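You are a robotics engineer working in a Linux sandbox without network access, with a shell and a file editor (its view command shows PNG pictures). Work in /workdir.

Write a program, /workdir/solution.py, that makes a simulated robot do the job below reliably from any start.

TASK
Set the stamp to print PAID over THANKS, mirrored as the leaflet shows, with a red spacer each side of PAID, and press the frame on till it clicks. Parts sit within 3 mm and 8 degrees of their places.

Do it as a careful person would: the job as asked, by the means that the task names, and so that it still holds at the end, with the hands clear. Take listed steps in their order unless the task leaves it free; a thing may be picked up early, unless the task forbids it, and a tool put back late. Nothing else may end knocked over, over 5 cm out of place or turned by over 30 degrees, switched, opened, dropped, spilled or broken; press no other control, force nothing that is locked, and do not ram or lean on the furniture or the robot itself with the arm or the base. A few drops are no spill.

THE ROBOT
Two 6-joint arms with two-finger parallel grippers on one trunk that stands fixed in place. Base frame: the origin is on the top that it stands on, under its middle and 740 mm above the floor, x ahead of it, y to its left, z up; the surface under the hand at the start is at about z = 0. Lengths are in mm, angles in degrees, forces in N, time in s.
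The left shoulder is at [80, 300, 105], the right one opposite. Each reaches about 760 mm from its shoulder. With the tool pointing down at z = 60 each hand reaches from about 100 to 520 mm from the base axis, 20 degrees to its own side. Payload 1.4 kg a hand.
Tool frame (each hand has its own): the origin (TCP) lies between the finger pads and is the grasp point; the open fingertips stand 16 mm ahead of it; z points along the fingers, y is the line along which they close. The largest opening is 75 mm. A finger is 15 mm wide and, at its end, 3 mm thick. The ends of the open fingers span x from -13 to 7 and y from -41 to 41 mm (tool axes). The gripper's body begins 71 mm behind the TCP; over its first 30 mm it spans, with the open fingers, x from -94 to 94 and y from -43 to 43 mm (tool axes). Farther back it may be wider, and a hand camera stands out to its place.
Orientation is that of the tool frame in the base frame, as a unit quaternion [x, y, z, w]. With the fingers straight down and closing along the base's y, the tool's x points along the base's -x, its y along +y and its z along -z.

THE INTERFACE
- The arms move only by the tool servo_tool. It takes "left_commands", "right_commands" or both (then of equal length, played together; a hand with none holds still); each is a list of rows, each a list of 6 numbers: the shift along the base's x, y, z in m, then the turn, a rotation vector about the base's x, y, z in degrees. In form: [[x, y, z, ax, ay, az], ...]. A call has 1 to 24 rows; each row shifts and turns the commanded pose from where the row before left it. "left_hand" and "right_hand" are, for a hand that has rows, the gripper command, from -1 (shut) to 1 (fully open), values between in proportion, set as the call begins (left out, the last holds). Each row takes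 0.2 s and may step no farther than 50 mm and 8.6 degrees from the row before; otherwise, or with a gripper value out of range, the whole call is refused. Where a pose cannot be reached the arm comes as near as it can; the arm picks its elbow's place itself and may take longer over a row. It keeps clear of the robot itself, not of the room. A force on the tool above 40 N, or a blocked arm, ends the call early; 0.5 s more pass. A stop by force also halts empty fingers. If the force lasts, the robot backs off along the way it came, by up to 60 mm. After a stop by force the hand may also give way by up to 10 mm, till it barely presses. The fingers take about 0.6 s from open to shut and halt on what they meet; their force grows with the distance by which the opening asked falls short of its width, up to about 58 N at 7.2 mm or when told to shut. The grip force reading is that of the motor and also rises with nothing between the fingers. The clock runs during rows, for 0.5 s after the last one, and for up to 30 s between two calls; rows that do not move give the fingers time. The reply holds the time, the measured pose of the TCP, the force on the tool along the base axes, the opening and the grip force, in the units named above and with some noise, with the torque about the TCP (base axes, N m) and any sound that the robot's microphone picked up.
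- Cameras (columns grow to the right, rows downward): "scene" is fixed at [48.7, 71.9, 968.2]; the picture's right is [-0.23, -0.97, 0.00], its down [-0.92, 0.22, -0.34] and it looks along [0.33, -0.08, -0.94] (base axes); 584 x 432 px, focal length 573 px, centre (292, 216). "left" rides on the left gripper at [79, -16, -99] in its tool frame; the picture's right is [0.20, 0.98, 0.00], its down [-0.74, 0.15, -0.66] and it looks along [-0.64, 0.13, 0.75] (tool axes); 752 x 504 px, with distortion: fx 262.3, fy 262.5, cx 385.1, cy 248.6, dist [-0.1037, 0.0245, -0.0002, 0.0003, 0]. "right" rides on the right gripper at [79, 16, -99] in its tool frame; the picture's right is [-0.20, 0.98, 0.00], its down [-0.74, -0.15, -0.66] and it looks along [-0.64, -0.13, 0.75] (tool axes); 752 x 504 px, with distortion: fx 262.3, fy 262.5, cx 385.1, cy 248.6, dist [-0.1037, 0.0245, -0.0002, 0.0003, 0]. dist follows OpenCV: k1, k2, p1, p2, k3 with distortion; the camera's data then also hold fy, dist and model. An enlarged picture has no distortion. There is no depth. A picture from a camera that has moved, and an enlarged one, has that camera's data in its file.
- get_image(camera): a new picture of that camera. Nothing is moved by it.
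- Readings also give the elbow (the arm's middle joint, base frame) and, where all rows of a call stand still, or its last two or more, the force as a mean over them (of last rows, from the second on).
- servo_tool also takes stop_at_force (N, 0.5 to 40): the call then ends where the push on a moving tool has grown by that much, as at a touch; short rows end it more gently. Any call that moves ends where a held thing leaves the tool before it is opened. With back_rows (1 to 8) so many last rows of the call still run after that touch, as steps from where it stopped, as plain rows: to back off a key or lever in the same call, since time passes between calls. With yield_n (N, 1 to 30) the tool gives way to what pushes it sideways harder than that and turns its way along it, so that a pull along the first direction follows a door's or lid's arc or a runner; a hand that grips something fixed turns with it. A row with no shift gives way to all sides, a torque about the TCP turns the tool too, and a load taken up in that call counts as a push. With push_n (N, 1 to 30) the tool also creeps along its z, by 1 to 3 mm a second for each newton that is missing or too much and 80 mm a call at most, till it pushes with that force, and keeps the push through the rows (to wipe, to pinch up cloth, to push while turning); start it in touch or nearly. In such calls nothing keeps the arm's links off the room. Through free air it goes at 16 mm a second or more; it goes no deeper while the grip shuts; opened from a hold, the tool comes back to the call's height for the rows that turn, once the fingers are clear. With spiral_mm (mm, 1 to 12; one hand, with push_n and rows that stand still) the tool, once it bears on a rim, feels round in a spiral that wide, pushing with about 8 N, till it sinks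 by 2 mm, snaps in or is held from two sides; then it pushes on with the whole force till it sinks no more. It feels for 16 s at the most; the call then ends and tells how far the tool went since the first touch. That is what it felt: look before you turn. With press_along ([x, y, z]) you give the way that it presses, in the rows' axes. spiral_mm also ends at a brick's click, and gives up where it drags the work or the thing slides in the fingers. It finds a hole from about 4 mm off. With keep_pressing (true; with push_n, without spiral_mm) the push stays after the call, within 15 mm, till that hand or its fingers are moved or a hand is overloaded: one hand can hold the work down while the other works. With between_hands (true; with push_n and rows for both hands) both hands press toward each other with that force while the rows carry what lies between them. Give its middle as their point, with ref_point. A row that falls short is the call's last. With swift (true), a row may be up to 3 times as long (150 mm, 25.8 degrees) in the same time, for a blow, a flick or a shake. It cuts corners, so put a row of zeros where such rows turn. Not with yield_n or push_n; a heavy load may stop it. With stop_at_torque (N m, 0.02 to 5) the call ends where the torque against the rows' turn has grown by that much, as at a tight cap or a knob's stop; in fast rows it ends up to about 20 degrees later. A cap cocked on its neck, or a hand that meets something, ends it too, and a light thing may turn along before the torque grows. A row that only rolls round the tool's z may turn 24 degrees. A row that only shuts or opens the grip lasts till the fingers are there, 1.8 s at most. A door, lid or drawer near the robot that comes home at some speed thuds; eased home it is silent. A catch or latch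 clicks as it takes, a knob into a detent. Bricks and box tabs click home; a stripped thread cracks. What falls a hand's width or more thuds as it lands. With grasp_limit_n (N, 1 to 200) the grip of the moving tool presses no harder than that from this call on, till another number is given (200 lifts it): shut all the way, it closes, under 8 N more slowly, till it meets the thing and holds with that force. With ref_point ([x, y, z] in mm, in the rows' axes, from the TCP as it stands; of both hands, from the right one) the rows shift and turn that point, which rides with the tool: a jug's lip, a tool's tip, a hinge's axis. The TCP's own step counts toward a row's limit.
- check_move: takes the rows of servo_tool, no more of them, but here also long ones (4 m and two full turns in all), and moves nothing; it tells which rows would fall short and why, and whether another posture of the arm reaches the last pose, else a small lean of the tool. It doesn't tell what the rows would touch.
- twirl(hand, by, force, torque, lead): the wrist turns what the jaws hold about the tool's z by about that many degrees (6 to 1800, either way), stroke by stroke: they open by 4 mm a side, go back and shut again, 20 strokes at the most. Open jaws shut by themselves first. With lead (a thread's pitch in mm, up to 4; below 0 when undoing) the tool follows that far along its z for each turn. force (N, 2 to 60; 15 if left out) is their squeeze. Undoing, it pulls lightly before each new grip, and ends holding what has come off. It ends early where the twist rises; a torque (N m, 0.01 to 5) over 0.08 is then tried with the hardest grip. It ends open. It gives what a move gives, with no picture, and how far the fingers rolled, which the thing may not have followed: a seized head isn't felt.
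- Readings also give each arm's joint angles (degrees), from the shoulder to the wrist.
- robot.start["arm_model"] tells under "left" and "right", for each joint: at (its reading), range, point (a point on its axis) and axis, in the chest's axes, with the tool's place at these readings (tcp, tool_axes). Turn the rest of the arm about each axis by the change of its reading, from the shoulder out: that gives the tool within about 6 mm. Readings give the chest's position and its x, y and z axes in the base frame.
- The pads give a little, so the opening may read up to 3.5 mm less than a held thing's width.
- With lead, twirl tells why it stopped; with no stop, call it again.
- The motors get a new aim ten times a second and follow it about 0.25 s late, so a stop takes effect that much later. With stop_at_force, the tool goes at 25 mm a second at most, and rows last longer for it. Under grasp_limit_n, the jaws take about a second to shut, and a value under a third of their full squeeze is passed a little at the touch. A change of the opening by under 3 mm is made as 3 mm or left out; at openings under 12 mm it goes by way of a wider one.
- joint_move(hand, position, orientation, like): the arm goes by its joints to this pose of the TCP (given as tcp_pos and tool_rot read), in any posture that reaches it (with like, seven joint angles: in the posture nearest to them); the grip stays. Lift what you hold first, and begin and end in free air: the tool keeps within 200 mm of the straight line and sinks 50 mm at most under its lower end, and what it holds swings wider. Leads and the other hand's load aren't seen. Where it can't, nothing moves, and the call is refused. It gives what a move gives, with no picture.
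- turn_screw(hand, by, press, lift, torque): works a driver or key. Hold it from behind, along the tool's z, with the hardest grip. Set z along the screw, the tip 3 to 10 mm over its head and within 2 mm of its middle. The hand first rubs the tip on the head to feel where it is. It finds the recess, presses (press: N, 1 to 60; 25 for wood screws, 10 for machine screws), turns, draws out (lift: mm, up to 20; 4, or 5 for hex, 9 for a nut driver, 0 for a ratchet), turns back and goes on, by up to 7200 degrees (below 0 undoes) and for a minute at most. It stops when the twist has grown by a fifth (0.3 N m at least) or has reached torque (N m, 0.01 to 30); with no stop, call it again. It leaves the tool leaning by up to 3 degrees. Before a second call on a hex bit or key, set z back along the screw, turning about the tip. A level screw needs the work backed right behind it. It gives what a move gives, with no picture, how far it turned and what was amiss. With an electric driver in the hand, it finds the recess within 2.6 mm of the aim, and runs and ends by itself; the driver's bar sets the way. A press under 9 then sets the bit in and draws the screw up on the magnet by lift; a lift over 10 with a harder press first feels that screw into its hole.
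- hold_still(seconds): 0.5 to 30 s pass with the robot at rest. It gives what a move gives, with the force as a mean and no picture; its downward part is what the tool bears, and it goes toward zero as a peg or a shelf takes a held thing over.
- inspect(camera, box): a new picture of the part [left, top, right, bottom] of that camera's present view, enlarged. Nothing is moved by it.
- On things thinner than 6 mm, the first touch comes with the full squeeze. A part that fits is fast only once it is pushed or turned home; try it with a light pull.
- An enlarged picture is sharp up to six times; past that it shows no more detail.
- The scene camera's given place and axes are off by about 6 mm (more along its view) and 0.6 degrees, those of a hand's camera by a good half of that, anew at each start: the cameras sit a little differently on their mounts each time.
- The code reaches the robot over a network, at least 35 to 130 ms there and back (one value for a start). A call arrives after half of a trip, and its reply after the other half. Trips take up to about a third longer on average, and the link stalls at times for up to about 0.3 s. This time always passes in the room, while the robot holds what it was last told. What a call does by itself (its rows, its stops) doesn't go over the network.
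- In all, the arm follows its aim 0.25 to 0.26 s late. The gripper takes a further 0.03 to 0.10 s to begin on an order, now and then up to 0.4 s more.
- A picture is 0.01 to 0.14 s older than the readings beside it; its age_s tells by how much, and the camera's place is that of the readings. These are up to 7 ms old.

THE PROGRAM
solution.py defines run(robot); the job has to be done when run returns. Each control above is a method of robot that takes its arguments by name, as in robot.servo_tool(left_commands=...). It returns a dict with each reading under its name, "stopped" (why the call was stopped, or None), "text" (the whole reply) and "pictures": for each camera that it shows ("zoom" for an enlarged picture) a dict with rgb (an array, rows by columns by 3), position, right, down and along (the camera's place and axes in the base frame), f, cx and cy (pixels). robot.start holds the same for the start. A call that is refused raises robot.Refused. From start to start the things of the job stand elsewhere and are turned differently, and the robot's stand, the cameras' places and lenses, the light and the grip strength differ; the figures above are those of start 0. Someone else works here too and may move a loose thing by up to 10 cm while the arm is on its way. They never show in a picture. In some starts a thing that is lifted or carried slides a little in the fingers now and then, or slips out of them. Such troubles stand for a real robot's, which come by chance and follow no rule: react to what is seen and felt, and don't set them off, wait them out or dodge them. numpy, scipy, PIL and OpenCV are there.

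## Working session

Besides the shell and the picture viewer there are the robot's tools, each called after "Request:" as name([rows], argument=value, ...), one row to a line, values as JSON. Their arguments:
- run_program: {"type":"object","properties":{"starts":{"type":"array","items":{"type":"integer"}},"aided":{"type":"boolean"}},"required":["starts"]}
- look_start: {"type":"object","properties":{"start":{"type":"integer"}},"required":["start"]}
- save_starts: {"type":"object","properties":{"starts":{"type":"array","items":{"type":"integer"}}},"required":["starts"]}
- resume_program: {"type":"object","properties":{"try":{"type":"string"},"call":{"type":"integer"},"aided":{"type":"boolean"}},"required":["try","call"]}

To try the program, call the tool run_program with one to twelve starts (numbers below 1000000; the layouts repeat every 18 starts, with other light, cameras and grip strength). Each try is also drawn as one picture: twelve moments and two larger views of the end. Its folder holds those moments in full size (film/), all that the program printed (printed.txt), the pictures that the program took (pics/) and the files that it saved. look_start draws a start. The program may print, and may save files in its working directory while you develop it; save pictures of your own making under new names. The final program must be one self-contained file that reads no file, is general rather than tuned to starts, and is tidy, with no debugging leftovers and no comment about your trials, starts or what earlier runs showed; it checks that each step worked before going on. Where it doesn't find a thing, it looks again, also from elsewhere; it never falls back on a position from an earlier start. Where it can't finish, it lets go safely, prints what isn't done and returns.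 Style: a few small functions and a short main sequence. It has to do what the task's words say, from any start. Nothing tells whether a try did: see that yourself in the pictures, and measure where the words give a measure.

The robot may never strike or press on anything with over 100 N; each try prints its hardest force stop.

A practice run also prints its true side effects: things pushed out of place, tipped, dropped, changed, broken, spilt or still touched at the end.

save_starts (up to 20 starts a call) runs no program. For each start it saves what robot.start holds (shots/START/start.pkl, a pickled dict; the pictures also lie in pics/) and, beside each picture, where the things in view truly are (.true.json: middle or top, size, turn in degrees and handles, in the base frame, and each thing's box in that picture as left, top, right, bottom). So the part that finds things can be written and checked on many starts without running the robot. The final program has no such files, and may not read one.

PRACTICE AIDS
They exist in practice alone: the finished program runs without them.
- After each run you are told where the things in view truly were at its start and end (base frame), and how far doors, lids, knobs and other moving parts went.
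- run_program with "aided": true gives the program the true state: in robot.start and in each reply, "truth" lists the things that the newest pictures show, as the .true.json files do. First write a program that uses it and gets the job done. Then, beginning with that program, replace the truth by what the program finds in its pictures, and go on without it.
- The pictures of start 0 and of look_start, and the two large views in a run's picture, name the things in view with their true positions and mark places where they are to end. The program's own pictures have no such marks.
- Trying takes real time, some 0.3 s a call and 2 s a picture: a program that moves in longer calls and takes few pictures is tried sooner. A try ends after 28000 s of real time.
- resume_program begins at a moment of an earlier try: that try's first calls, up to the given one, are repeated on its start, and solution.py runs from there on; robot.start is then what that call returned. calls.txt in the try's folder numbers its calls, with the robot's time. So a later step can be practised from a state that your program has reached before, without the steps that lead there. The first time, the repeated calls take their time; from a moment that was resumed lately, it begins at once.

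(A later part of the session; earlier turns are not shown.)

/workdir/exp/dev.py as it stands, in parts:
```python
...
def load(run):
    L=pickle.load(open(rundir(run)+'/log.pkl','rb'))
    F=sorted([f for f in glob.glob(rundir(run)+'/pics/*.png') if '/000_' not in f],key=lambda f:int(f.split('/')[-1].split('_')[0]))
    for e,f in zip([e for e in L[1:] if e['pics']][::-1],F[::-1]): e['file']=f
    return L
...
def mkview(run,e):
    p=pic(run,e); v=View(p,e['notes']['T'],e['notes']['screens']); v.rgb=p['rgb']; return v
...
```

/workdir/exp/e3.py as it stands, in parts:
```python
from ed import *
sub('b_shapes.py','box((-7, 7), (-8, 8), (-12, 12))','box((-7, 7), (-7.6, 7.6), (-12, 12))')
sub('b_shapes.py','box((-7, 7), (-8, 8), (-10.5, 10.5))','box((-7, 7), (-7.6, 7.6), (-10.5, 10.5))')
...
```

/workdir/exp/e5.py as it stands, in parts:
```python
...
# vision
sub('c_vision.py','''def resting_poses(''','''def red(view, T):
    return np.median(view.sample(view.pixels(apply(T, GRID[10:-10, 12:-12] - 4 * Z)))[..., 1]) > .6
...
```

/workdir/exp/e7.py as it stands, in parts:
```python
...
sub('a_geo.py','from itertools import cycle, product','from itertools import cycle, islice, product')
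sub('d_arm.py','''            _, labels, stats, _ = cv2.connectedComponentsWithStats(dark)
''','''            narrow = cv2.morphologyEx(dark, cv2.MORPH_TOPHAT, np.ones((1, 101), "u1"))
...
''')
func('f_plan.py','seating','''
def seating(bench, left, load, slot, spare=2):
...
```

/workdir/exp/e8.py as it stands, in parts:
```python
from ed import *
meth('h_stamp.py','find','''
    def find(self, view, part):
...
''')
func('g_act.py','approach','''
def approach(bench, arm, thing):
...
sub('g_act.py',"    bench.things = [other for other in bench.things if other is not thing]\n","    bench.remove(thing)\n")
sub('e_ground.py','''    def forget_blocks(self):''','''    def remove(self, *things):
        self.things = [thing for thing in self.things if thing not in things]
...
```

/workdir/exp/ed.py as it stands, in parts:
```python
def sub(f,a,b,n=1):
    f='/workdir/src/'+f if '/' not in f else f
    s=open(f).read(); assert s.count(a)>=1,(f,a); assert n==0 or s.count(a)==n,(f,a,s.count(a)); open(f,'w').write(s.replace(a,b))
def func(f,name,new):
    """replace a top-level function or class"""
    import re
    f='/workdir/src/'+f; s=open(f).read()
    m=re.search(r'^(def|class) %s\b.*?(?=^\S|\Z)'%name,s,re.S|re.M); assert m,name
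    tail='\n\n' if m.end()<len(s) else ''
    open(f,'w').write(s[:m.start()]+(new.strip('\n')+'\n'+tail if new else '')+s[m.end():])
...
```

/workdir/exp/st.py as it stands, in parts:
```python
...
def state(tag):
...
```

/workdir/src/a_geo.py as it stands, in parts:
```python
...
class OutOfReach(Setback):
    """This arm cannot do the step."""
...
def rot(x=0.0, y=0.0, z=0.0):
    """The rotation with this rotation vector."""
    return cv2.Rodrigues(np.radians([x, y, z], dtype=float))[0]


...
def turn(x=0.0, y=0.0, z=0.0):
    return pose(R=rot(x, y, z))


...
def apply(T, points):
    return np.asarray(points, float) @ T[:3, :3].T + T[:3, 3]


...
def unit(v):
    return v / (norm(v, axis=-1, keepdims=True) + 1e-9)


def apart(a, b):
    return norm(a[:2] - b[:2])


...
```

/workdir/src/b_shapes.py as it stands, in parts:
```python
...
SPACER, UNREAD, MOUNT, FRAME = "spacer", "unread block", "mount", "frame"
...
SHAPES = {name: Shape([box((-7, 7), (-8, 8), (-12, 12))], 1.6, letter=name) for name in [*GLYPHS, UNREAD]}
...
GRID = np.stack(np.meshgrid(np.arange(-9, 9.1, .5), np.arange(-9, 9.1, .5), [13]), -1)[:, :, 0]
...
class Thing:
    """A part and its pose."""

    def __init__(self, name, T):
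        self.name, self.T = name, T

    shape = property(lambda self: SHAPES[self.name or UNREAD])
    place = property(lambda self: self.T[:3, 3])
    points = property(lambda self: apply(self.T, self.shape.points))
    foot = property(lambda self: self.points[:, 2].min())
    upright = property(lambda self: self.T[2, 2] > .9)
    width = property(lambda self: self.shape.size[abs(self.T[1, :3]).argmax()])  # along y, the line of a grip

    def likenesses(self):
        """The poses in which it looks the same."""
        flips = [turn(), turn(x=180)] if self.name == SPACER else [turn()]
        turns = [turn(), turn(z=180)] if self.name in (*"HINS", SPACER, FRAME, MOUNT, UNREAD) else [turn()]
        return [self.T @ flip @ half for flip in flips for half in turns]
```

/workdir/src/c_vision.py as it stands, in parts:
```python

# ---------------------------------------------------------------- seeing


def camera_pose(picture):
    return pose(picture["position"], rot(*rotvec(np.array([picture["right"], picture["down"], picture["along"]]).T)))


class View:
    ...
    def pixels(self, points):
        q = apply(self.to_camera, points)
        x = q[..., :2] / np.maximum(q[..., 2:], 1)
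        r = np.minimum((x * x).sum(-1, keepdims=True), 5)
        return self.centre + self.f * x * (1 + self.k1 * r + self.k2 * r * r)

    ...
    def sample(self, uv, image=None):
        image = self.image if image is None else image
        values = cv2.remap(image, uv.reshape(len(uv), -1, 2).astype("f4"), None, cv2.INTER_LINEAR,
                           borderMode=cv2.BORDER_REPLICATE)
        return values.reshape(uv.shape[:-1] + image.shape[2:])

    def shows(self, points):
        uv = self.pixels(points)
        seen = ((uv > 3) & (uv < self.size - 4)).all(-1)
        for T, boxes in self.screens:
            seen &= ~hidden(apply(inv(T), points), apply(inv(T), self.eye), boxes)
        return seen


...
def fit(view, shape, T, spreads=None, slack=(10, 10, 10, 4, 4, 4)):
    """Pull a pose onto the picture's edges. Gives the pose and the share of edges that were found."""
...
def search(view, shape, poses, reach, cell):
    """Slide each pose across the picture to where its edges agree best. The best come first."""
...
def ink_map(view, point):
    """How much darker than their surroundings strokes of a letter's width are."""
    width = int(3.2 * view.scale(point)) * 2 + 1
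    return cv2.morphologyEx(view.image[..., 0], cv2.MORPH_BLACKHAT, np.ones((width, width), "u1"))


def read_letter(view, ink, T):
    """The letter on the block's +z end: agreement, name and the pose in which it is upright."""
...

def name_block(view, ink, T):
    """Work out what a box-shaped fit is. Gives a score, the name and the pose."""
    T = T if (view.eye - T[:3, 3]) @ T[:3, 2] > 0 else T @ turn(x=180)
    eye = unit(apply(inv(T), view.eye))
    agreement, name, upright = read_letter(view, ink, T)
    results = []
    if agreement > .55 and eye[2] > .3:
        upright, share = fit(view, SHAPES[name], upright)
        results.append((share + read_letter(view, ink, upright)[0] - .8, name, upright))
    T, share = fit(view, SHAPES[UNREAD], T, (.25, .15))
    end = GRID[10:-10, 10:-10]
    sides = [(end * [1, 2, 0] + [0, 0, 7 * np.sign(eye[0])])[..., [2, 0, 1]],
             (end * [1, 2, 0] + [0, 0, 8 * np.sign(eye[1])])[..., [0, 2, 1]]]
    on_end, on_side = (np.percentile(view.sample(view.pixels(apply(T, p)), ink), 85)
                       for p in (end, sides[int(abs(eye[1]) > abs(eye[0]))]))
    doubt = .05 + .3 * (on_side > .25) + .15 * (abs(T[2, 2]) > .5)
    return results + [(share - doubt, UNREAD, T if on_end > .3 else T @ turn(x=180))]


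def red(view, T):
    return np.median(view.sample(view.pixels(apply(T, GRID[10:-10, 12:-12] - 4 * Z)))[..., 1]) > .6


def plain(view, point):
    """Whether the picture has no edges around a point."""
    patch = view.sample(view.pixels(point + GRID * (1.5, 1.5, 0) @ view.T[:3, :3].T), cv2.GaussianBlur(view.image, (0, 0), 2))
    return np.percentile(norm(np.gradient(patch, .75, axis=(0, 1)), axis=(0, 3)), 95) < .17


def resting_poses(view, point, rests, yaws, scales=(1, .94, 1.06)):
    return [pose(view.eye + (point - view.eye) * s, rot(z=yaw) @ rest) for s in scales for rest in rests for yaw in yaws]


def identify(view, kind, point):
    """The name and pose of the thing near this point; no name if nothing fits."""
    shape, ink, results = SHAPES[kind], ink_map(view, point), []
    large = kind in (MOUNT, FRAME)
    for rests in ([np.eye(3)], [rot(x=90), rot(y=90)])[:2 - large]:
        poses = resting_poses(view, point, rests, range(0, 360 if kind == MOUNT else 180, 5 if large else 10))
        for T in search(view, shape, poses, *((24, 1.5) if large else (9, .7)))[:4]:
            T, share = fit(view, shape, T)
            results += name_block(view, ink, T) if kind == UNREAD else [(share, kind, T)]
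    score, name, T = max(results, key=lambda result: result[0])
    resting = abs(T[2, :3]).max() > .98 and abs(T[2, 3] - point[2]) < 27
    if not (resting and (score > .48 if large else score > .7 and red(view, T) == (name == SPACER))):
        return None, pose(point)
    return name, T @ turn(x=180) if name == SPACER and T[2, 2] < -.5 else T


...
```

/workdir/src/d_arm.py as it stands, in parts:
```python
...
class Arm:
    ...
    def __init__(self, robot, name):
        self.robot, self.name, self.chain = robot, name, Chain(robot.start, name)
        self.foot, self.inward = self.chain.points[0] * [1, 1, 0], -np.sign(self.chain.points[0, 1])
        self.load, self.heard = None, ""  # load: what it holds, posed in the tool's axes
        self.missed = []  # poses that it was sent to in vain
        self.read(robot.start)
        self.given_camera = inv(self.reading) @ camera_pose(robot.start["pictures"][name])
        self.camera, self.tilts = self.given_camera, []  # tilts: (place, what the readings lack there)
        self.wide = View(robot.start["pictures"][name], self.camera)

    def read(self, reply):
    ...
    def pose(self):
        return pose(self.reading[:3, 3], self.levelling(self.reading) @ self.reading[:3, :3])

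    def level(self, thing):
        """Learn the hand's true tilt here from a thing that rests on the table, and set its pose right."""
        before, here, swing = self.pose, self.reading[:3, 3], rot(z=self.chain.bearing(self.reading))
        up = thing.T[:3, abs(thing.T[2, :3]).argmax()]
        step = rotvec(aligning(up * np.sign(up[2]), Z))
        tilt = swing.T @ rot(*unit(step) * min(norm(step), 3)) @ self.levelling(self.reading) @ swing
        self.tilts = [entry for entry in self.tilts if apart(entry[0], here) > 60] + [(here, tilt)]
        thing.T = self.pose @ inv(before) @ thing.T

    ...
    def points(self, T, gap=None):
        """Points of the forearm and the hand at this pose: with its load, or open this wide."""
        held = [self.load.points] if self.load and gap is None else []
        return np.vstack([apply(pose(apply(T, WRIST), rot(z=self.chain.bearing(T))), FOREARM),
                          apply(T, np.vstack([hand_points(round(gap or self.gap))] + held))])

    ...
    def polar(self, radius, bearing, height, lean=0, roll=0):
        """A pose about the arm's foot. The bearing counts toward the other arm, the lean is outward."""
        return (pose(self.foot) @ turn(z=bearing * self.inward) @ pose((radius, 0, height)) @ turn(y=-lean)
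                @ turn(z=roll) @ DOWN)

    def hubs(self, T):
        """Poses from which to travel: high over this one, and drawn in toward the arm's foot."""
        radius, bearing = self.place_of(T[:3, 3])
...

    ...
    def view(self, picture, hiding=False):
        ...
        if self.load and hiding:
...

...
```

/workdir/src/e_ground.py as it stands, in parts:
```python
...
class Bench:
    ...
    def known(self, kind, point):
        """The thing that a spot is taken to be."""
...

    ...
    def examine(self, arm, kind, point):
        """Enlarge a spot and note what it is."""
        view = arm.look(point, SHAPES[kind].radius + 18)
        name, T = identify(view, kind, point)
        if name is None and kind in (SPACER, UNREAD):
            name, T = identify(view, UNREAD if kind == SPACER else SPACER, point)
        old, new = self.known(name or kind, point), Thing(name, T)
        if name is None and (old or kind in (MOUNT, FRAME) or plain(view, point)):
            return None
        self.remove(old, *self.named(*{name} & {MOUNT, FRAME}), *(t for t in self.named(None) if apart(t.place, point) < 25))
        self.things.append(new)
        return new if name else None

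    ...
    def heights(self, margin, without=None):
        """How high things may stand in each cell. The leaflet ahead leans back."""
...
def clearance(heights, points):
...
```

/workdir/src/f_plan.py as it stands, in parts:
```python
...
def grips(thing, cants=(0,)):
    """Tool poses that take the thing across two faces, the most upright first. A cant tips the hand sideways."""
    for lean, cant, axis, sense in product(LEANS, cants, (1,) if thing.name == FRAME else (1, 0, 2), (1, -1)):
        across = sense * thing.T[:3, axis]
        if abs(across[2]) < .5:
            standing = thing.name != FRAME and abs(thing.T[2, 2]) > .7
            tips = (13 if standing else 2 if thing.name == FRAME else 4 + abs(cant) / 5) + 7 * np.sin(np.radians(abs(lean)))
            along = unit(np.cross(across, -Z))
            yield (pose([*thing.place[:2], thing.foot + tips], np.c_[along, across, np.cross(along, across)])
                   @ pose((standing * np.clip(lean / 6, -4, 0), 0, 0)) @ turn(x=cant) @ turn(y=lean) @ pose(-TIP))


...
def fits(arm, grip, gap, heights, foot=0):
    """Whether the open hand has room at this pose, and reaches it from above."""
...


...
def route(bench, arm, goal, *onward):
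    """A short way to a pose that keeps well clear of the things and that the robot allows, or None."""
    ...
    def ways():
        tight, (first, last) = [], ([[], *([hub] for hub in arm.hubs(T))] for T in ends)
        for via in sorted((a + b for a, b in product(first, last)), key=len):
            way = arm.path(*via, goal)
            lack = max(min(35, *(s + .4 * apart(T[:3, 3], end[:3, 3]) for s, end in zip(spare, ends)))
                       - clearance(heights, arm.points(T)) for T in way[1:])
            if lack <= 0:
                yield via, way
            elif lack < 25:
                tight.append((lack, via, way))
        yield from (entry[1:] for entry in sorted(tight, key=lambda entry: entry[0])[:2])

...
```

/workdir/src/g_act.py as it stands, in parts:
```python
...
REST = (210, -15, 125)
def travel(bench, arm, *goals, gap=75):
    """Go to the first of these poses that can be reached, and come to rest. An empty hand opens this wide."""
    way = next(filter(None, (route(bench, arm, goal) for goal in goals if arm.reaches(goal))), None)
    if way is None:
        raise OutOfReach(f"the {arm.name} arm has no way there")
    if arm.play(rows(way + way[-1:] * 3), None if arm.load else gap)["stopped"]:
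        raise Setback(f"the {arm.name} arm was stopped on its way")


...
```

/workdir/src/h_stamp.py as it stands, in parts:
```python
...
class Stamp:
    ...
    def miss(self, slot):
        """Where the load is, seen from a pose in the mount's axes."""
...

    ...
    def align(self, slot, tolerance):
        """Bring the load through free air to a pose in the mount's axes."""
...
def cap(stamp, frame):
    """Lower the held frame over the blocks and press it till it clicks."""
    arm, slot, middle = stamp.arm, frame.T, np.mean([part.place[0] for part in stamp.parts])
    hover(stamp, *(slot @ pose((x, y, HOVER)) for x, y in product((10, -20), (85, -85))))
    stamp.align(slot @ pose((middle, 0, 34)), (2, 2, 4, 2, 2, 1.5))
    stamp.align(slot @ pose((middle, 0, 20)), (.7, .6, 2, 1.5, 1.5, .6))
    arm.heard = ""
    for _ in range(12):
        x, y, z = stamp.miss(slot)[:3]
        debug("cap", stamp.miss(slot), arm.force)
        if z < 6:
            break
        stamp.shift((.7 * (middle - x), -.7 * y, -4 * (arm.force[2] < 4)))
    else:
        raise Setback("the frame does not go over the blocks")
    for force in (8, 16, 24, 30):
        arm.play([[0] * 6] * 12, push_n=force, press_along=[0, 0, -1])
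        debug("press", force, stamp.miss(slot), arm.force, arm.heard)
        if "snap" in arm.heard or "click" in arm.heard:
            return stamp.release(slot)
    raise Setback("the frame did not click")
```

View /workdir/pics/m.png

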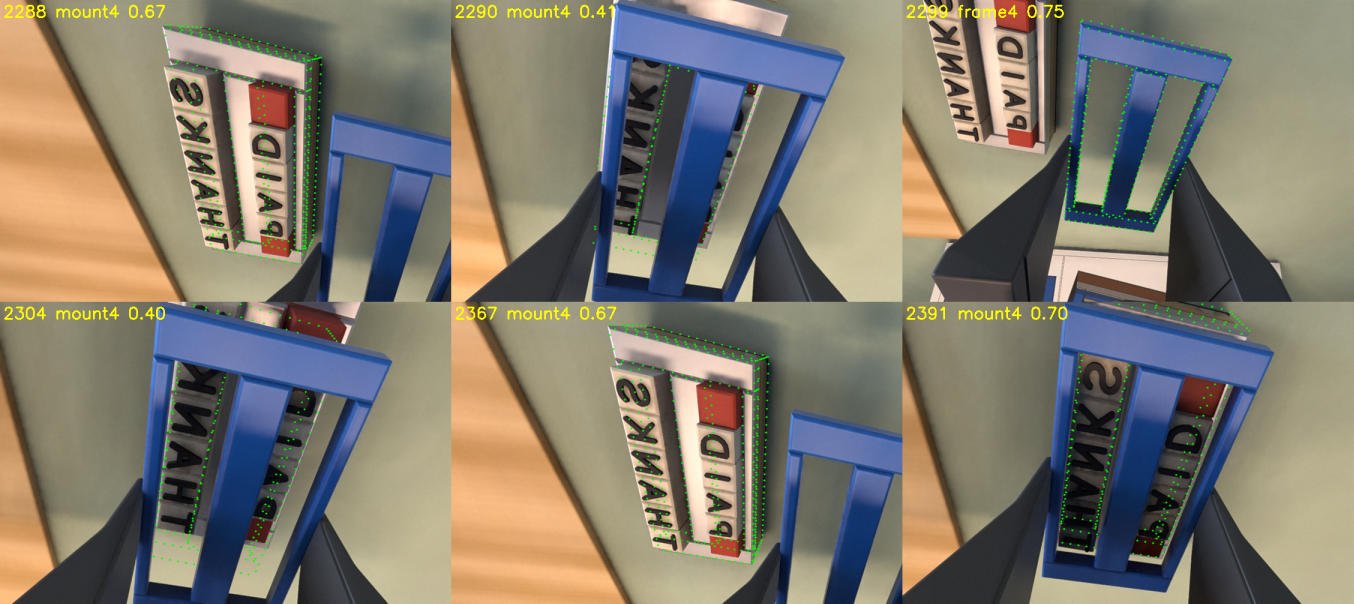

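```bash
cd /workdir/exp; cat ed.py; cat > e9.py <<'E'
from ed import *
sub('b_shapes.py','''    upright = property(lambda self: self.T[2, 2] > .9)
''','''    upright = property(lambda self: self.T[2, 2] > .9)
    leaning = property(lambda self: abs(self.T[2, :3]).max() < .98)
''')
func('c_vision.py','name_block','''def letter_in_front(view, T):
    """Whether the block's +z end, which the camera sees, is the one that is black with the letter."""
    ends = apply(T, [(GRID[6:-6, 8:-8] + z * Z) * side for side in (1, -1) for z in (-2.5, -1, .5)]).reshape(2, -1, 3)
    near, far = (np.percentile(np.where(view.shows(end), view.sample(view.pixels(end))[:, 0], 9), 2) for end in ends)
    body = np.percentile(view.sample(view.pixels(apply(T, SHAPES[UNREAD].points * .6)))[:, 0], 75)
    return near < min(far, body - 1.05 - min(1.4 * unit(view.eye - T[:3, 3]) @ T[:3, 2], .7))


def name_block(view, ink, T):
    """Work out what a box-shaped fit may be. Gives scores, names and poses."""
    T = T if (view.eye - T[:3, 3]) @ T[:3, 2] > 0 else T @ turn(x=180)
    eye = unit(apply(inv(T), view.eye))
    agreement, name, upright = read_letter(view, ink, T)
    if agreement > .55 and eye[2] > .3:
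        upright, share = fit(view, SHAPES[name], upright)
        yield share + read_letter(view, ink, upright)[0] - .8, name, upright
    T, share = fit(view, SHAPES[UNREAD], T, (.25, .15))
    face = GRID[10:-10, 10:-10] * (1, 2, 0)
    side = (face + 8 * np.sign(eye[1]) * Z)[..., [0, 2, 1]] if abs(eye[1]) > abs(eye[0]) else (
        face + 7 * np.sign(eye[0]) * Z)[..., [2, 0, 1]]
    inked = np.percentile(view.sample(view.pixels(apply(T, side)), ink), 85) > .25
    yield share - .05 - .3 * inked - .15 * (abs(T[2, 2]) > .5), UNREAD, T if letter_in_front(view, T) else T @ turn(x=180)
''')
func('c_vision.py','resting_poses','''def candidates(view, kind, point, rests, pitch, reach):
    """Scored fits of a part that rests in one of these ways near the point."""
    shape, ink, large = SHAPES[kind], ink_map(view, point), kind in (MOUNT, FRAME)
    poses = [pose(view.eye + (point - view.eye) * scale, rot(z=yaw) @ rest) for rest in rests
             for scale in ((1, .94, 1.06) if len(rests) < 4 else (1,)) for yaw in range(0, 360 if kind == MOUNT else 180, pitch)]
    for T in search(view, shape, poses, reach, 1.5 if large else .7)[:4]:
        T, share = fit(view, shape, T)
        for score, name, T in name_block(view, ink, T) if kind == UNREAD else [(share, kind, T)]:
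            yield score - (1 if large else .08) * Thing(name, T).leaning, name, T
''')
func('c_vision.py','identify','''def identify(view, kind, point):
    """The name and pose of the thing near this point; no name if nothing fits. Unusual poses are tried when others fit ill."""
    large, score = kind in (MOUNT, FRAME), -9
    rounds = [(9, STANDING, 10, 9), (9, LYING, 10, 9), (.85, LEANING, 15, 9), (.7, STANDING + LYING, 10, 18)]
    for enough, *way in [(9, STANDING, 5, 24)] if large else rounds:
        for result in candidates(view, kind, point, *way) if score < enough else ():
            if result[0] > score:
                score, name, T = result
    if abs(T[2, 3] - point[2]) > 27 or score < (.48 if large else .7) or not large and red(view, T) != (name == SPACER):
        return None, pose(point)
    return name, T @ turn(x=180) if name == SPACER and T[2, 2] < -.5 else T
''')
sub('c_vision.py','''# ---------------------------------------------------------------- seeing

''','''# ---------------------------------------------------------------- seeing

STANDING, LYING = [np.eye(3)], [rot(x=90), rot(y=90)]
LEANING = [rot(y=pitch) @ rot(x=roll) @ rot(y=90) for pitch in range(-45, 46, 15) for roll in range(0, 180, 15)]

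''')
sub('d_arm.py','''rests on the table, and set its pose right."""
''','''rests flat, and set its pose right."""
        if thing.leaning:
            return
''')
sub('d_arm.py','''        self.read(robot.start)
''','''        self.read(robot.start)
        self.before = self.reading  # where its last journey began
''')
sub('e_ground.py','''        name, T = identify(view, kind, point)
        if name is None and kind in (SPACER, UNREAD):
            name, T = identify(view, UNREAD if kind == SPACER else SPACER, point)
        old, new = self.known(name or kind, point), Thing(name, T)
        if name is None and (old or kind in (MOUNT, FRAME) or plain(view, point)):
            return None
''','''        if kind in (SPACER, UNREAD) and plain(view, point):
            return None
        name, T = identify(view, kind, point)
        if name is None and kind in (SPACER, UNREAD):
            name, T = identify(view, UNREAD if kind == SPACER else SPACER, point)
        old, new = self.known(name or kind, T[:3, 3]), Thing(name, T)
        if name is None and (old or kind in (MOUNT, FRAME)):
            return None
''')
sub('f_plan.py','''        across = sense * thing.T[:3, axis]
        if abs(across[2]) < .5:
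            standing = thing.name != FRAME and abs(thing.T[2, 2]) > .7
            tips = (13 if standing else 2 if thing.name == FRAME else 4 + abs(cant) / 5) + 7 * np.sin(np.radians(abs(lean)))
            along = unit(np.cross(across, -Z))
            yield (pose([*thing.place[:2], thing.foot + tips], np.c_[along, across, np.cross(along, across)])
''','''        if abs(thing.T[2, axis]) < .4:
            standing = thing.name != FRAME and abs(thing.T[2, 2]) > .7
            tips = 13 if standing else 2 if thing.name == FRAME else 9 if thing.leaning else 4 + abs(cant) / 5
            across = unit(sense * thing.T[:3, axis] * (1, 1, 0))
            yield (pose([*thing.place[:2], thing.foot + tips + 7 * np.sin(np.radians(abs(lean)))], np.c_[np.cross(Z, across), across, -Z])
''')
sub('f_plan.py','''        tight, (first, last) = [], ([[], *([hub] for hub in arm.hubs(T))] for T in ends)
        for via in sorted((a + b for a, b in product(first, last)), key=len):
''','''        tight, (first, last, back) = [], ([[], *([hub] for hub in arm.hubs(T))] for T in (*ends, arm.before))
        first += [[arm.before, *hub] for hub in back if spare[0] < 25]
        for via in sorted((a + b for a, b in product(first, last)), key=len):
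''')
sub('g_act.py','''        raise OutOfReach(f"the {arm.name} arm has no way there")
''','''        raise OutOfReach(f"the {arm.name} arm has no way there")
    arm.before = arm.pose
''')
sub('h_stamp.py','''    stamp.align(slot @ pose((middle, 0, 34)), (2, 2, 4, 2, 2, 1.5))
''','''    for aside in np.sign(stamp.miss(slot)[1]) * np.array([55, 25]):
        stamp.align(slot @ pose((middle, aside, 38)), 20)
    stamp.align(slot @ pose((middle, 0, 34)), (2, 2, 4, 2, 2, 1.5))
''')
E
cp -r ../src ../src_026; python e9.py; cd ..; python build.py; cd exp; python - <<'E'
from st import *
print(np.cross(Y,-Z),np.cross(Z,Y))
b,arms,s=state('26_77_488'); arm=arms['left']; L=load('26:77'); arm.before=L[470]['notes']['tool']
for g in (arm.polar(*REST),arm.polar(260,10,90),arm.polar(300,60,90)):
    t=time.time(); w=route(b,arm,g); h=b.heights(15); print(w and [int(clearance(h,arm.points(T))) for T in w],time.time()-t)
run='26:68'; L=load(run)
for n in (1009,1029,1065,1070,1095,1102,1126,1166,1197,1272,1367,1436,1602,1697,1727):
    e=L[n]; v=mkview(run,e); t=time.time(); name,T=identify(v,UNREAD,e['notes']['spot'][1]); print(n,name,T[:3,3],T[2,:3],T[:3,2],'%.1f'%(time.time()-t))
run='26:67'; L=load(run)
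for e in L[:640]:
    if 'spot' in e.get('notes',{}) and apart(e['notes']['spot'][1],np.array([270,-255]))<30 and e['notes']['spot'][0]==UNREAD:
        v=mkview(run,e); name,T=identify(v,UNREAD,e['notes']['spot'][1]); print(e['n'],[(k[3:9],round(x[1],2)) for k,x in e['notes'].items() if k.startswith('fit')],name,T[:3,3],T[:3,2])
E
```

```text
def sub(f,a,b,n=1):
    f='/workdir/src/'+f if '/' not in f else f
    s=open(f).read(); assert s.count(a)>=1,(f,a); assert n==0 or s.count(a)==n,(f,a,s.count(a)); open(f,'w').write(s.replace(a,b))
def func(f,name,new):
    """replace a top-level function or class"""
    import re
    f='/workdir/src/'+f; s=open(f).read()
    m=re.search(r'^(def|class) %s\b.*?(?=^\S|\Z)'%name,s,re.S|re.M); assert m,name
    tail='\n\n' if m.end()<len(s) else ''
    open(f,'w').write(s[:m.start()]+(new.strip('\n')+'\n'+tail if new else '')+s[m.end():])
def meth(f,name,new):
    import re
    f='/workdir/src/'+f; s=open(f).read()
    m=re.search(r'^    def %s\b.*?\n(?=\n    \S|\n\n\S|\Z)'%name,s,re.S|re.M); assert m,name
    open(f,'w').write(s[:m.start()]+(new.strip('\n')+'\n' if new else '')+s[m.end()+(0 if new else 1):])
1530 lines
[-1.  0.  0.] [-1.  0.  0.]
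[-1, 3, 9, 16, 24, 8, 13, 31, 51, 56, 55, 50, 51, 56, 64, 65, 68, 56, 47, 41, 43, 45, 44, 41, 45, 58, 77, 98, 99, 99, 91, 51, 42, 42, 42, 42, 42, 46, 84, 99, 99, 99, 99, 99, 99, 99, 99] 0.7592709064483643
[-1, 3, 9, 16, 24, 8, 13, 31, 51, 56, 55, 50, 51, 56, 64, 65, 68, 57, 48, 41, 43, 45, 44, 40, 44, 56, 74, 95, 99, 99, 99, 61, 42, 42, 42, 42, 42, 42, 42, 51, 59, 78, 95, 99, 57] 0.9706015586853027
[-1, 3, 9, 16, 24, 8, 13, 31, 51, 56, 55, 50, 51, 56, 64, 65, 68, 57, 48, 42, 42, 45, 45, 42, 42, 52, 67, 86, 99, 99, 99, 99, 99, 75, 60, 54, 52, 46, 24] 0.8831219673156738
1009 None [213.57  44.35  16.  ] [0. 0. 1.] [0. 0. 1.] 2.1
1029 unread block [221.17  25.61  16.53] [-0.72 -0.69 -0.01] [-0.99  0.11 -0.01] 2.0
1065 None [216.44  26.34  16.  ] [0. 0. 1.] [0. 0. 1.] 1.6
1070 unread block [222.49  48.99  21.48] [-0.28 -0.94 -0.19] [-0.98  0.05 -0.19] 1.9
1095 unread block [221.27  44.66  15.46] [ 0.83 -0.53 -0.17] [-0.99 -0.   -0.17] 1.8
1102 unread block [225.16  44.04  10.71] [ 0.79 -0.61 -0.04] [-0.99  0.11 -0.04] 1.8
1126 unread block [221.04  29.    11.8 ] [-0.7  -0.71 -0.02] [-0.99  0.11 -0.02] 2.0
1166 unread block [212.55  42.4   16.01] [ 0.79 -0.61  0.04] [-1.    0.08  0.04] 1.9
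1197 unread block [218.17  54.69  12.48] [-0.07 -0.99 -0.08] [-0.99  0.1  -0.08] 2.3
1272 unread block [211.53  46.48  19.22] [-0.82  0.51  0.25] [-0.95  0.2   0.25] 1.7
1367 unread block [220.94  37.86  11.27] [-0.72 -0.66 -0.21] [ 0.94 -0.28 -0.21] 1.7
1436 unread block [217.46  61.53  15.31] [ 0.89 -0.45  0.07] [-0.99  0.11  0.07] 1.6
1602 unread block [220.79  42.97  16.23] [-0.85  0.5   0.16] [-0.96  0.21  0.16] 1.7
1697 unread block [221.14  36.94   9.91] [-0.74 -0.67 -0.08] [ 0.98 -0.17 -0.08] 1.8
1727 unread block [212.85  63.87  18.73] [ 0.89 -0.43  0.13] [-0.99  0.11  0.13] 1.6
20 [('D4', np.float64(0.94))] D [ 279.72 -249.21   13.77] [0.04 0.01 1.  ]
58 [('unread', np.float64(0.82))] unread block [ 264.18 -248.1    -7.76] [-0.45  0.89 -0.12]
203 [('D4', np.float64(0.95))] D [ 283.23 -249.72   11.  ] [ 0. -0.  1.]
220 [('unread', np.float64(0.95))] unread block [ 245.49 -267.44   15.6 ] [ 0.54 -0.84 -0.04]
245 [('unread', np.float64(0.94))] unread block [ 244.48 -266.64   15.6 ] [ 0.54 -0.84 -0.04]
283 [('D4', np.float64(0.96))] D [ 282.3  -250.73   11.78] [-0.   -0.01  1.  ]
309 [('unread', np.float64(0.92))] unread block [ 258.18 -250.47   10.28] [ 0.49 -0.87 -0.01]
313 [('D4', np.float64(0.86))] D [ 283.79 -259.01   14.6 ] [ 0.01 -0.    1.  ]
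430 [('unread', np.float64(0.99))] unread block [ 258.04 -251.46    8.51] [ 0.48 -0.88 -0.  ]
469 [('unread', np.float64(0.96))] unread block [ 262.03 -261.05   13.52] [ 0.48 -0.88  0.01]
470 [('D4', np.float64(0.81))] D [ 285.22 -261.22   14.  ] [ 0.02 -0.01  1.  ]
511 [('D4', np.float64(0.94))] D [ 283.38 -251.66   10.83] [-0.    0.01  1.  ]
537 [('D4', np.float64(0.94))] D [ 279.45 -248.64   11.8 ] [ 0.04 -0.03  1.  ]
554 [('D4', np.float64(0.93))] D [ 283.45 -247.88   11.85] [ 0.   -0.01  1.  ]
589 [('unread', np.float64(0.98))] unread block [ 257.78 -252.15   10.31] [ 0.48 -0.87  0.  ]
594 [('D4', np.float64(0.83))] D [ 287.12 -260.39   17.56] [-0.01 -0.01  1.  ]
```

```bash
cd /workdir; grep -n -E "^ *(100[0-6]) " runs/026_start68/calls.txt | head; head -3 runs/026_start68/calls.txt
```

```text
1000:1000 1030.1 s servo_tool
1001:1001 1031.9 s servo_tool
1002:1002 1033.1 s servo_tool
1003:1003 1033.5 s servo_tool
1004:1004 1034.5 s servo_tool
1005:1005 1034.6 s check_move
1006:1006 1037.4 s servo_tool
1 2.8 s servo_tool
2 2.9 s inspect
3 4.5 s servo_tool
```

Request:
resume_program(try="026_start68", call=1004, aided=true)

```text
start 68: the program ran to its end; ended at 1726 s after 628 calls; force stops 1, the hardest at 40 N; side effects: none; picture: runs/027_start68/film.png
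truly, at the start (base frame, mm): stamp mount middle [208.0, 153.0, 18.0], turned 149.0 degrees; blank spacer middle [322.0, -192.0, 19.0], turned -159.0 degrees; letter p block middle [425.0, 52.0, 7.0], turned -164.0 degrees; letter a block middle [283.0, -221.0, 21.0], turned -100.0 degrees; letter i block middle [116.0, -187.0, 13.0], turned 136.0 degrees; letter d block middle [184.0, -166.0, 21.0], turned 76.0 degrees; blank spacer middle [281.0, -126.0, 19.0], turned 109.0 degrees; letter t block middle [129.0, -67.0, 13.0], turned 87.0 degrees; letter h block middle [338.0, -64.0, 21.0], turned -75.0 degrees; letter a block middle [376.0, -221.0, 21.0], turned 111.0 degrees; letter n block middle [446.0, -191.0, 21.0], turned 29.0 degrees; letter k block middle [411.0, -243.0, 7.0], turned -14.0 degrees; letter s block middle [79.0, -69.0, 13.0], turned 1.0 degrees; type frame middle [408.0, -71.0, 13.0], turned -67.0 degrees; stamp leaflet middle [580.0, 193.0, 133.0], turned -89.0 degrees; type board middle [320.0, -100.0, 4.0], turned -90.0 degrees
truly, at the end (base frame, mm): stamp mount middle [207.0, 153.0, 18.0], turned 149.0 degrees; blank spacer middle [245.0, 149.0, 37.0], turned -31.0 degrees; letter p block middle [232.0, 156.0, 39.0], turned -31.0 degrees; letter a block middle [205.0, 136.0, 39.0], turned -31.0 degrees; letter i block middle [209.0, 171.0, 39.0], turned -31.0 degrees; letter d block middle [196.0, 177.0, 39.0], turned -31.0 degrees; blank spacer middle [184.0, 185.0, 37.0], turned 149.0 degrees; letter t block middle [229.0, 122.0, 39.0], turned -31.0 degrees; letter h block middle [217.0, 129.0, 39.0], turned -31.0 degrees; letter a block middle [221.0, 163.0, 39.0], turned -31.0 degrees; letter n block middle [193.0, 144.0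, 39.0], turned -31.0 degrees; letter k block middle [181.0, 151.0, 39.0], turned -31.0 degrees; letter s block middle [168.0, 158.0, 39.0], turned -31.0 degrees; type frame middle [207.0, 153.0, 40.0], turned 149.0 degrees; letter l block middle [316.0, -128.0, 21.0], turned 176.0 degrees; type board middle [321.0, -100.0, 4.0], turned -90.0 degrees
Done: the blocks are in and the frame has clicked.
calls 626 cpu 143
```

```bash
cd /workdir; grep -v -E "find|align|sink|close " runs/027_start68/dbg.txt | cut -c1-260 | head -70; cd exp; cat t35.py | head -30; python t35.py 2>&1 | tail -50
```

```text
90 things frame[415, -74, 13] H[343, -64, 18] N[447, -191, 18] L[318, -121, 23] E[263, -71, 23] T[127, -68, 14] A[314, 269, 13] unread block[222, 44, 12]* None[138, 187, 16] mount[207, 151, 36]
103 take left unread block 225.2  44.2  11.5 | -0.03
113 grip  -0.3   0.8  -0.6   0.0   0.4   0.0 |
116 load unread block   1.5   1.8  15.1 |  -1.3  -1.0  -1.8  -0.0  -0.0   0.3 | 0.89 23.6 
121 load unread block   1.8   0.9  14.7 |   0.4  -0.1   1.0  -0.2  -1.1  -0.4 | 0.92 23.6 
143 take left unread block 368.9 365.1   9.5 | 0.0
153 grip   0.7  -0.3  -0.6  -0.1   0.2   0.4 |
156 load unread block   3.0   0.4  16.7 |   0.1  -0.5  -0.4   0.0  -2.2  -0.0 | 0.9 14.1 
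162 load unread block   3.4   0.3  15.4 |  -0.7   0.1   1.1   0.0   1.7   0.0 | 0.87 14.1 
180 take left K 261.5 350.1  12.6 | 1.0
192 grip   0.9   0.1   0.8  -0.1   0.1   0.2 |
195 load K   3.6   0.3  15.2 |  -0.3  -0.2   0.4  -0.0  -0.2   0.0 | 0.88 14.1 
199 load K   3.2   0.4  15.8 |   0.6   0.5  -0.7   0.0   0.3  -0.0 | 0.9 14.1 
221 take right N 449.8 -191.5  17.2 | 1.0
232 grip  -0.2   0.4  -0.8   0.3  -0.3  -0.3 |
235 load N   3.6  -0.2  17.1 |   0.2  -0.6   0.0  -0.1  -0.0  -0.0 | 0.9 12.2 
243 load N   3.3  -0.2  17.7 |  -0.0  -0.4  -0.6   0.3  -0.0  -0.0 | 0.91 12.2 
270 take left N 150.4  86.6  15.9 | 1.0
281 grip   0.3   0.3   0.2   0.0  -0.2   0.1 |
284 load N   2.2   0.4  15.9 |  -0.2   0.5  -0.1  -0.0  -0.2  -0.0 | 0.87 14.1 
288 load N   2.1   0.3  15.9 |  -0.0   0.0  -0.2   0.0  -0.1  -0.0 | 0.88 14.1 
310 take left A 305.4 272.6  11.6 | 1.0
321 grip   0.0   0.3  -0.1   0.3   0.2   0.0 |
324 load A   4.0   0.1  16.2 |   0.8   0.0   1.2  -2.4   1.3   0.3 | 0.94 14.1 
328 load A   3.8   0.2  16.5 |   0.5  -0.1  -0.3   0.0   0.3   0.0 | 0.93 14.1 
356 take right H 341.3 -68.3  18.6 | 1.0
367 grip  -0.4   1.6   2.6  -0.3   0.2   0.0 |
370 load H   4.3  -0.2  12.7 |  -0.2  -1.2   1.6  -0.0  -0.2   0.0 | 0.94 14.1 
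378 load H   4.1  -0.2  12.9 |   0.2  -0.0  -0.2  -0.0  -0.1   0.0 | 0.94 14.1 
406 take left H 150.5  87.4  15.2 | 1.0
417 grip  -0.4   1.0  -0.2  -0.2   0.0  -0.1 |
420 load H   3.8   0.4  15.3 |   0.4  -0.4   0.7   0.0   0.5   0.0 | 0.94 14.1 
424 load H   3.7   0.4  15.4 |   0.1   0.0  -0.2  -0.0  -0.1   0.0 | 0.92 14.1 
444 take left T 132.3 -55.8  15.7 | 1.0
454 grip   0.3   0.5   0.2   0.2   0.2  -0.1 |
457 load T   2.3   0.3  14.0 |   0.0  -0.5   0.6  -0.0   0.1  -0.0 | 0.91 14.1 
462 load T   2.1   0.3  14.3 |  -0.2  -0.0  -0.3   0.0  -0.1  -0.0 | 0.92 14.1 
484 take left T 270.8 348.7  13.1 | 1.0
496 grip   0.4   0.2  -0.1   0.1  -0.1   0.2 |
499 load T   3.7   0.2  15.0 |  -0.0  -0.7  -0.0  -0.0  -0.1  -0.0 | 0.88 14.1 
504 load T   3.2   0.3  15.7 |   0.6   0.4  -1.0  -0.1   0.1  -0.0 | 0.89 14.1 
538 take right frame 407.3 -70.7  12.4 | 1.0
549 grip  -0.3   1.0  -0.3  -0.0  -0.2  -0.5 |
552 load frame   3.7  -0.2  12.7 |   0.1  -1.6   0.5  -0.5   0.1  -0.6 | 0.74 57.0 
558 load frame   3.7  -0.2  12.8 |   0.0   0.1  -0.1  -0.2  -0.1   0.1 | 0.77 57.0 
580 take left frame 355.0 -36.5  11.3 | 1.0
592 grip  -0.8   0.3  -1.1   0.1  -0.4  -0.1 |
595 load frame   5.5   0.2  15.2 |  -0.2  -0.4   1.3   1.0   0.1   0.1 | 0.72 56.6 
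599 load frame   5.5   0.2  15.2 |   0.2   0.2  -0.1  -0.2   0.0   0.1 | 0.72 56.6 
608 cap  -0.4  -0.5  21.1   0.3   0.0  -0.3 |   0.0  -0.8   0.4 |
610 cap  -0.1  -0.6  17.5   0.3  -0.1  -0.4 |  -0.4  -0.2   0.2 |
612 cap   0.1   0.5  13.0   1.0   0.1  -0.4 |   1.4  -1.8   1.8 |
614 cap  -0.0   0.7   7.8   1.6  -0.1   0.1 |   0.1   0.2   0.0 |
616 cap   1.2   0.5   3.0   1.9  -0.4   0.1 |   0.4   0.7  -0.2 |
617 press 8   2.1   0.4  -1.4   1.7  -1.0   0.0 |   0.0   0.0   9.0 | 
618 press 16   1.9   0.2  -2.6   1.7  -1.0   0.0 |  -0.1   0.6  16.8 | snap
623 closed   0.1  -0.0   0.3  -0.8   0.4  -0.0 | 0.9118471313780907
from dev import *
for d in sorted(glob.glob('/workdir/runs/02[2345]*')):
    if not os.path.exists(d+'/log.pkl'): continue
    L=pickle.load(open(d+'/log.pkl','rb'))
    for l in open(d+'/dbg.txt'):
        if 'not in the fingers' in l and 'SETBACK' in l and l[0].isdigit():
            n=int(l.split()[0]); e=L[n]; a=e['args']; h='left' if 'left_commands' in a else 'right'
            g=max(x['n'] for x in L[:n+1] if x['kind']=='servo_tool' and x['args'].get(h+'_hand')==-1)
            print(d[-11:],n,l.split()[3],h[0],'calls since grip',n-g,len(a[h+'_commands']),e[h+'_tcp_pos'],e['stopped'],e.get('heard'))
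023_start15 323 D l calls since grip 1 3 [40.3, -167.7, 108.8] None None
023_start15 634 D r calls since grip 1 3 [27.1, -165.8, 94.4] None None
023_start15 980 D r calls since grip 1 3 [28.5, -165.9, 92.2] None None
023_start22 499 A l calls since grip 1 3 [183.7, 61.7, 83.8] stopped in row 3 (left hand): the held thing left the tool; the commanded pose is now the measured one None
023_start25 852 spacer l calls since grip 1 3 [169.6, 94.4, 85.9] stopped in row 3 (left hand): the held thing left the tool; the commanded pose is now the measured one None
023_start25 1137 unread r calls since grip 5 24 [193.9, -48.9, 122.6] stopped in row 20 (right hand): the held thing left the tool; the commanded pose is now the measured one None
023_start25 1221 unread l calls since grip 16 1 [251.8, 332.0, 34.1] stopped in row 1 (left hand): the held thing left the tool; the commanded pose is now the measured one None
023_start35 137 spacer r calls since grip 11 23 [200.8, -15.1, 60.7] stopped in row 23 (right hand): the held thing left the tool; the commanded pose is now the measured one None
023_start35 856 unread l calls since grip 12 13 [245.5, 209.3, 83.1] stopped in row 5 (left hand): the held thing left the tool; the commanded pose is now the measured one None
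023_start35 882 spacer l calls since grip 1 3 [244.1, 291.3, 107.5] None None
023_start35 989 spacer l calls since grip 1 3 [247.4, 291.8, 107.5] None None
023_start35 1102 spacer l calls since grip 1 3 [244.0, 289.8, 103.2] None None
024_start18 1213 T l calls since grip 5 23 [222.0, 257.3, 130.0] stopped in row 14 (left hand): the held thing left the tool; the commanded pose is now the measured one thud
024_start32 666 S l calls since grip 10 12 [280.8, 256.0, 70.4] stopped in row 8 (left hand): the held thing left the tool; the commanded pose is now the measured one None
024_start32 1117 H l calls since grip 1 3 [151.4, 83.3, 80.8] stopped in row 3 (left hand): the held thing left the tool; the commanded pose is now the measured one None
024_start32 1476 frame r calls since grip 96 1 [261.1, -354.3, 119.4] stopped in row 1 (right hand): the held thing left the tool; the commanded pose is now the measured one None
024_start39 653 A l calls since grip 1 3 [274.2, 248.2, 78.8] stopped in row 3 (left hand): the held thing left the tool; the commanded pose is now the measured one None
024_start39 801 A l calls since grip 36 1 [273.5, 351.3, 45.0] stopped in row 1 (left hand): the held thing left the tool; the commanded pose is now the measured one None
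024_start39 1631 K l calls since grip 1 3 [172.5, 108.8, 82.9] stopped in row 3 (left hand): the held thing left the tool; the commanded pose is now the measured one None
024_start45 380 A r calls since grip 1 3 [269.6, -123.3, 86.6] stopped in row 3 (right hand): the held thing left the tool; the commanded pose is now the measured one None
025_start52 660 A r calls since grip 5 22 [175.4, -33.1, 117.8] stopped in row 18 (right hand): the held thing left the tool; the commanded pose is now the measured one thud
025_start54 172 spacer l calls since grip 5 16 [263.4, 84.7, 117.1] stopped in row 8 (left hand): the held thing left the tool; the commanded pose is now the measured one None
025_start58 407 A l calls since grip 5 24 [266.9, 143.7, 111.7] stopped in row 15 (left hand): the held thing left the tool; the commanded pose is now the measured one None
025_start58 1176 N l calls since grip 1 3 [172.9, 107.2, 79.4] stopped in row 3 (left hand): the held thing left the tool; the commanded pose is now the measured one None
```

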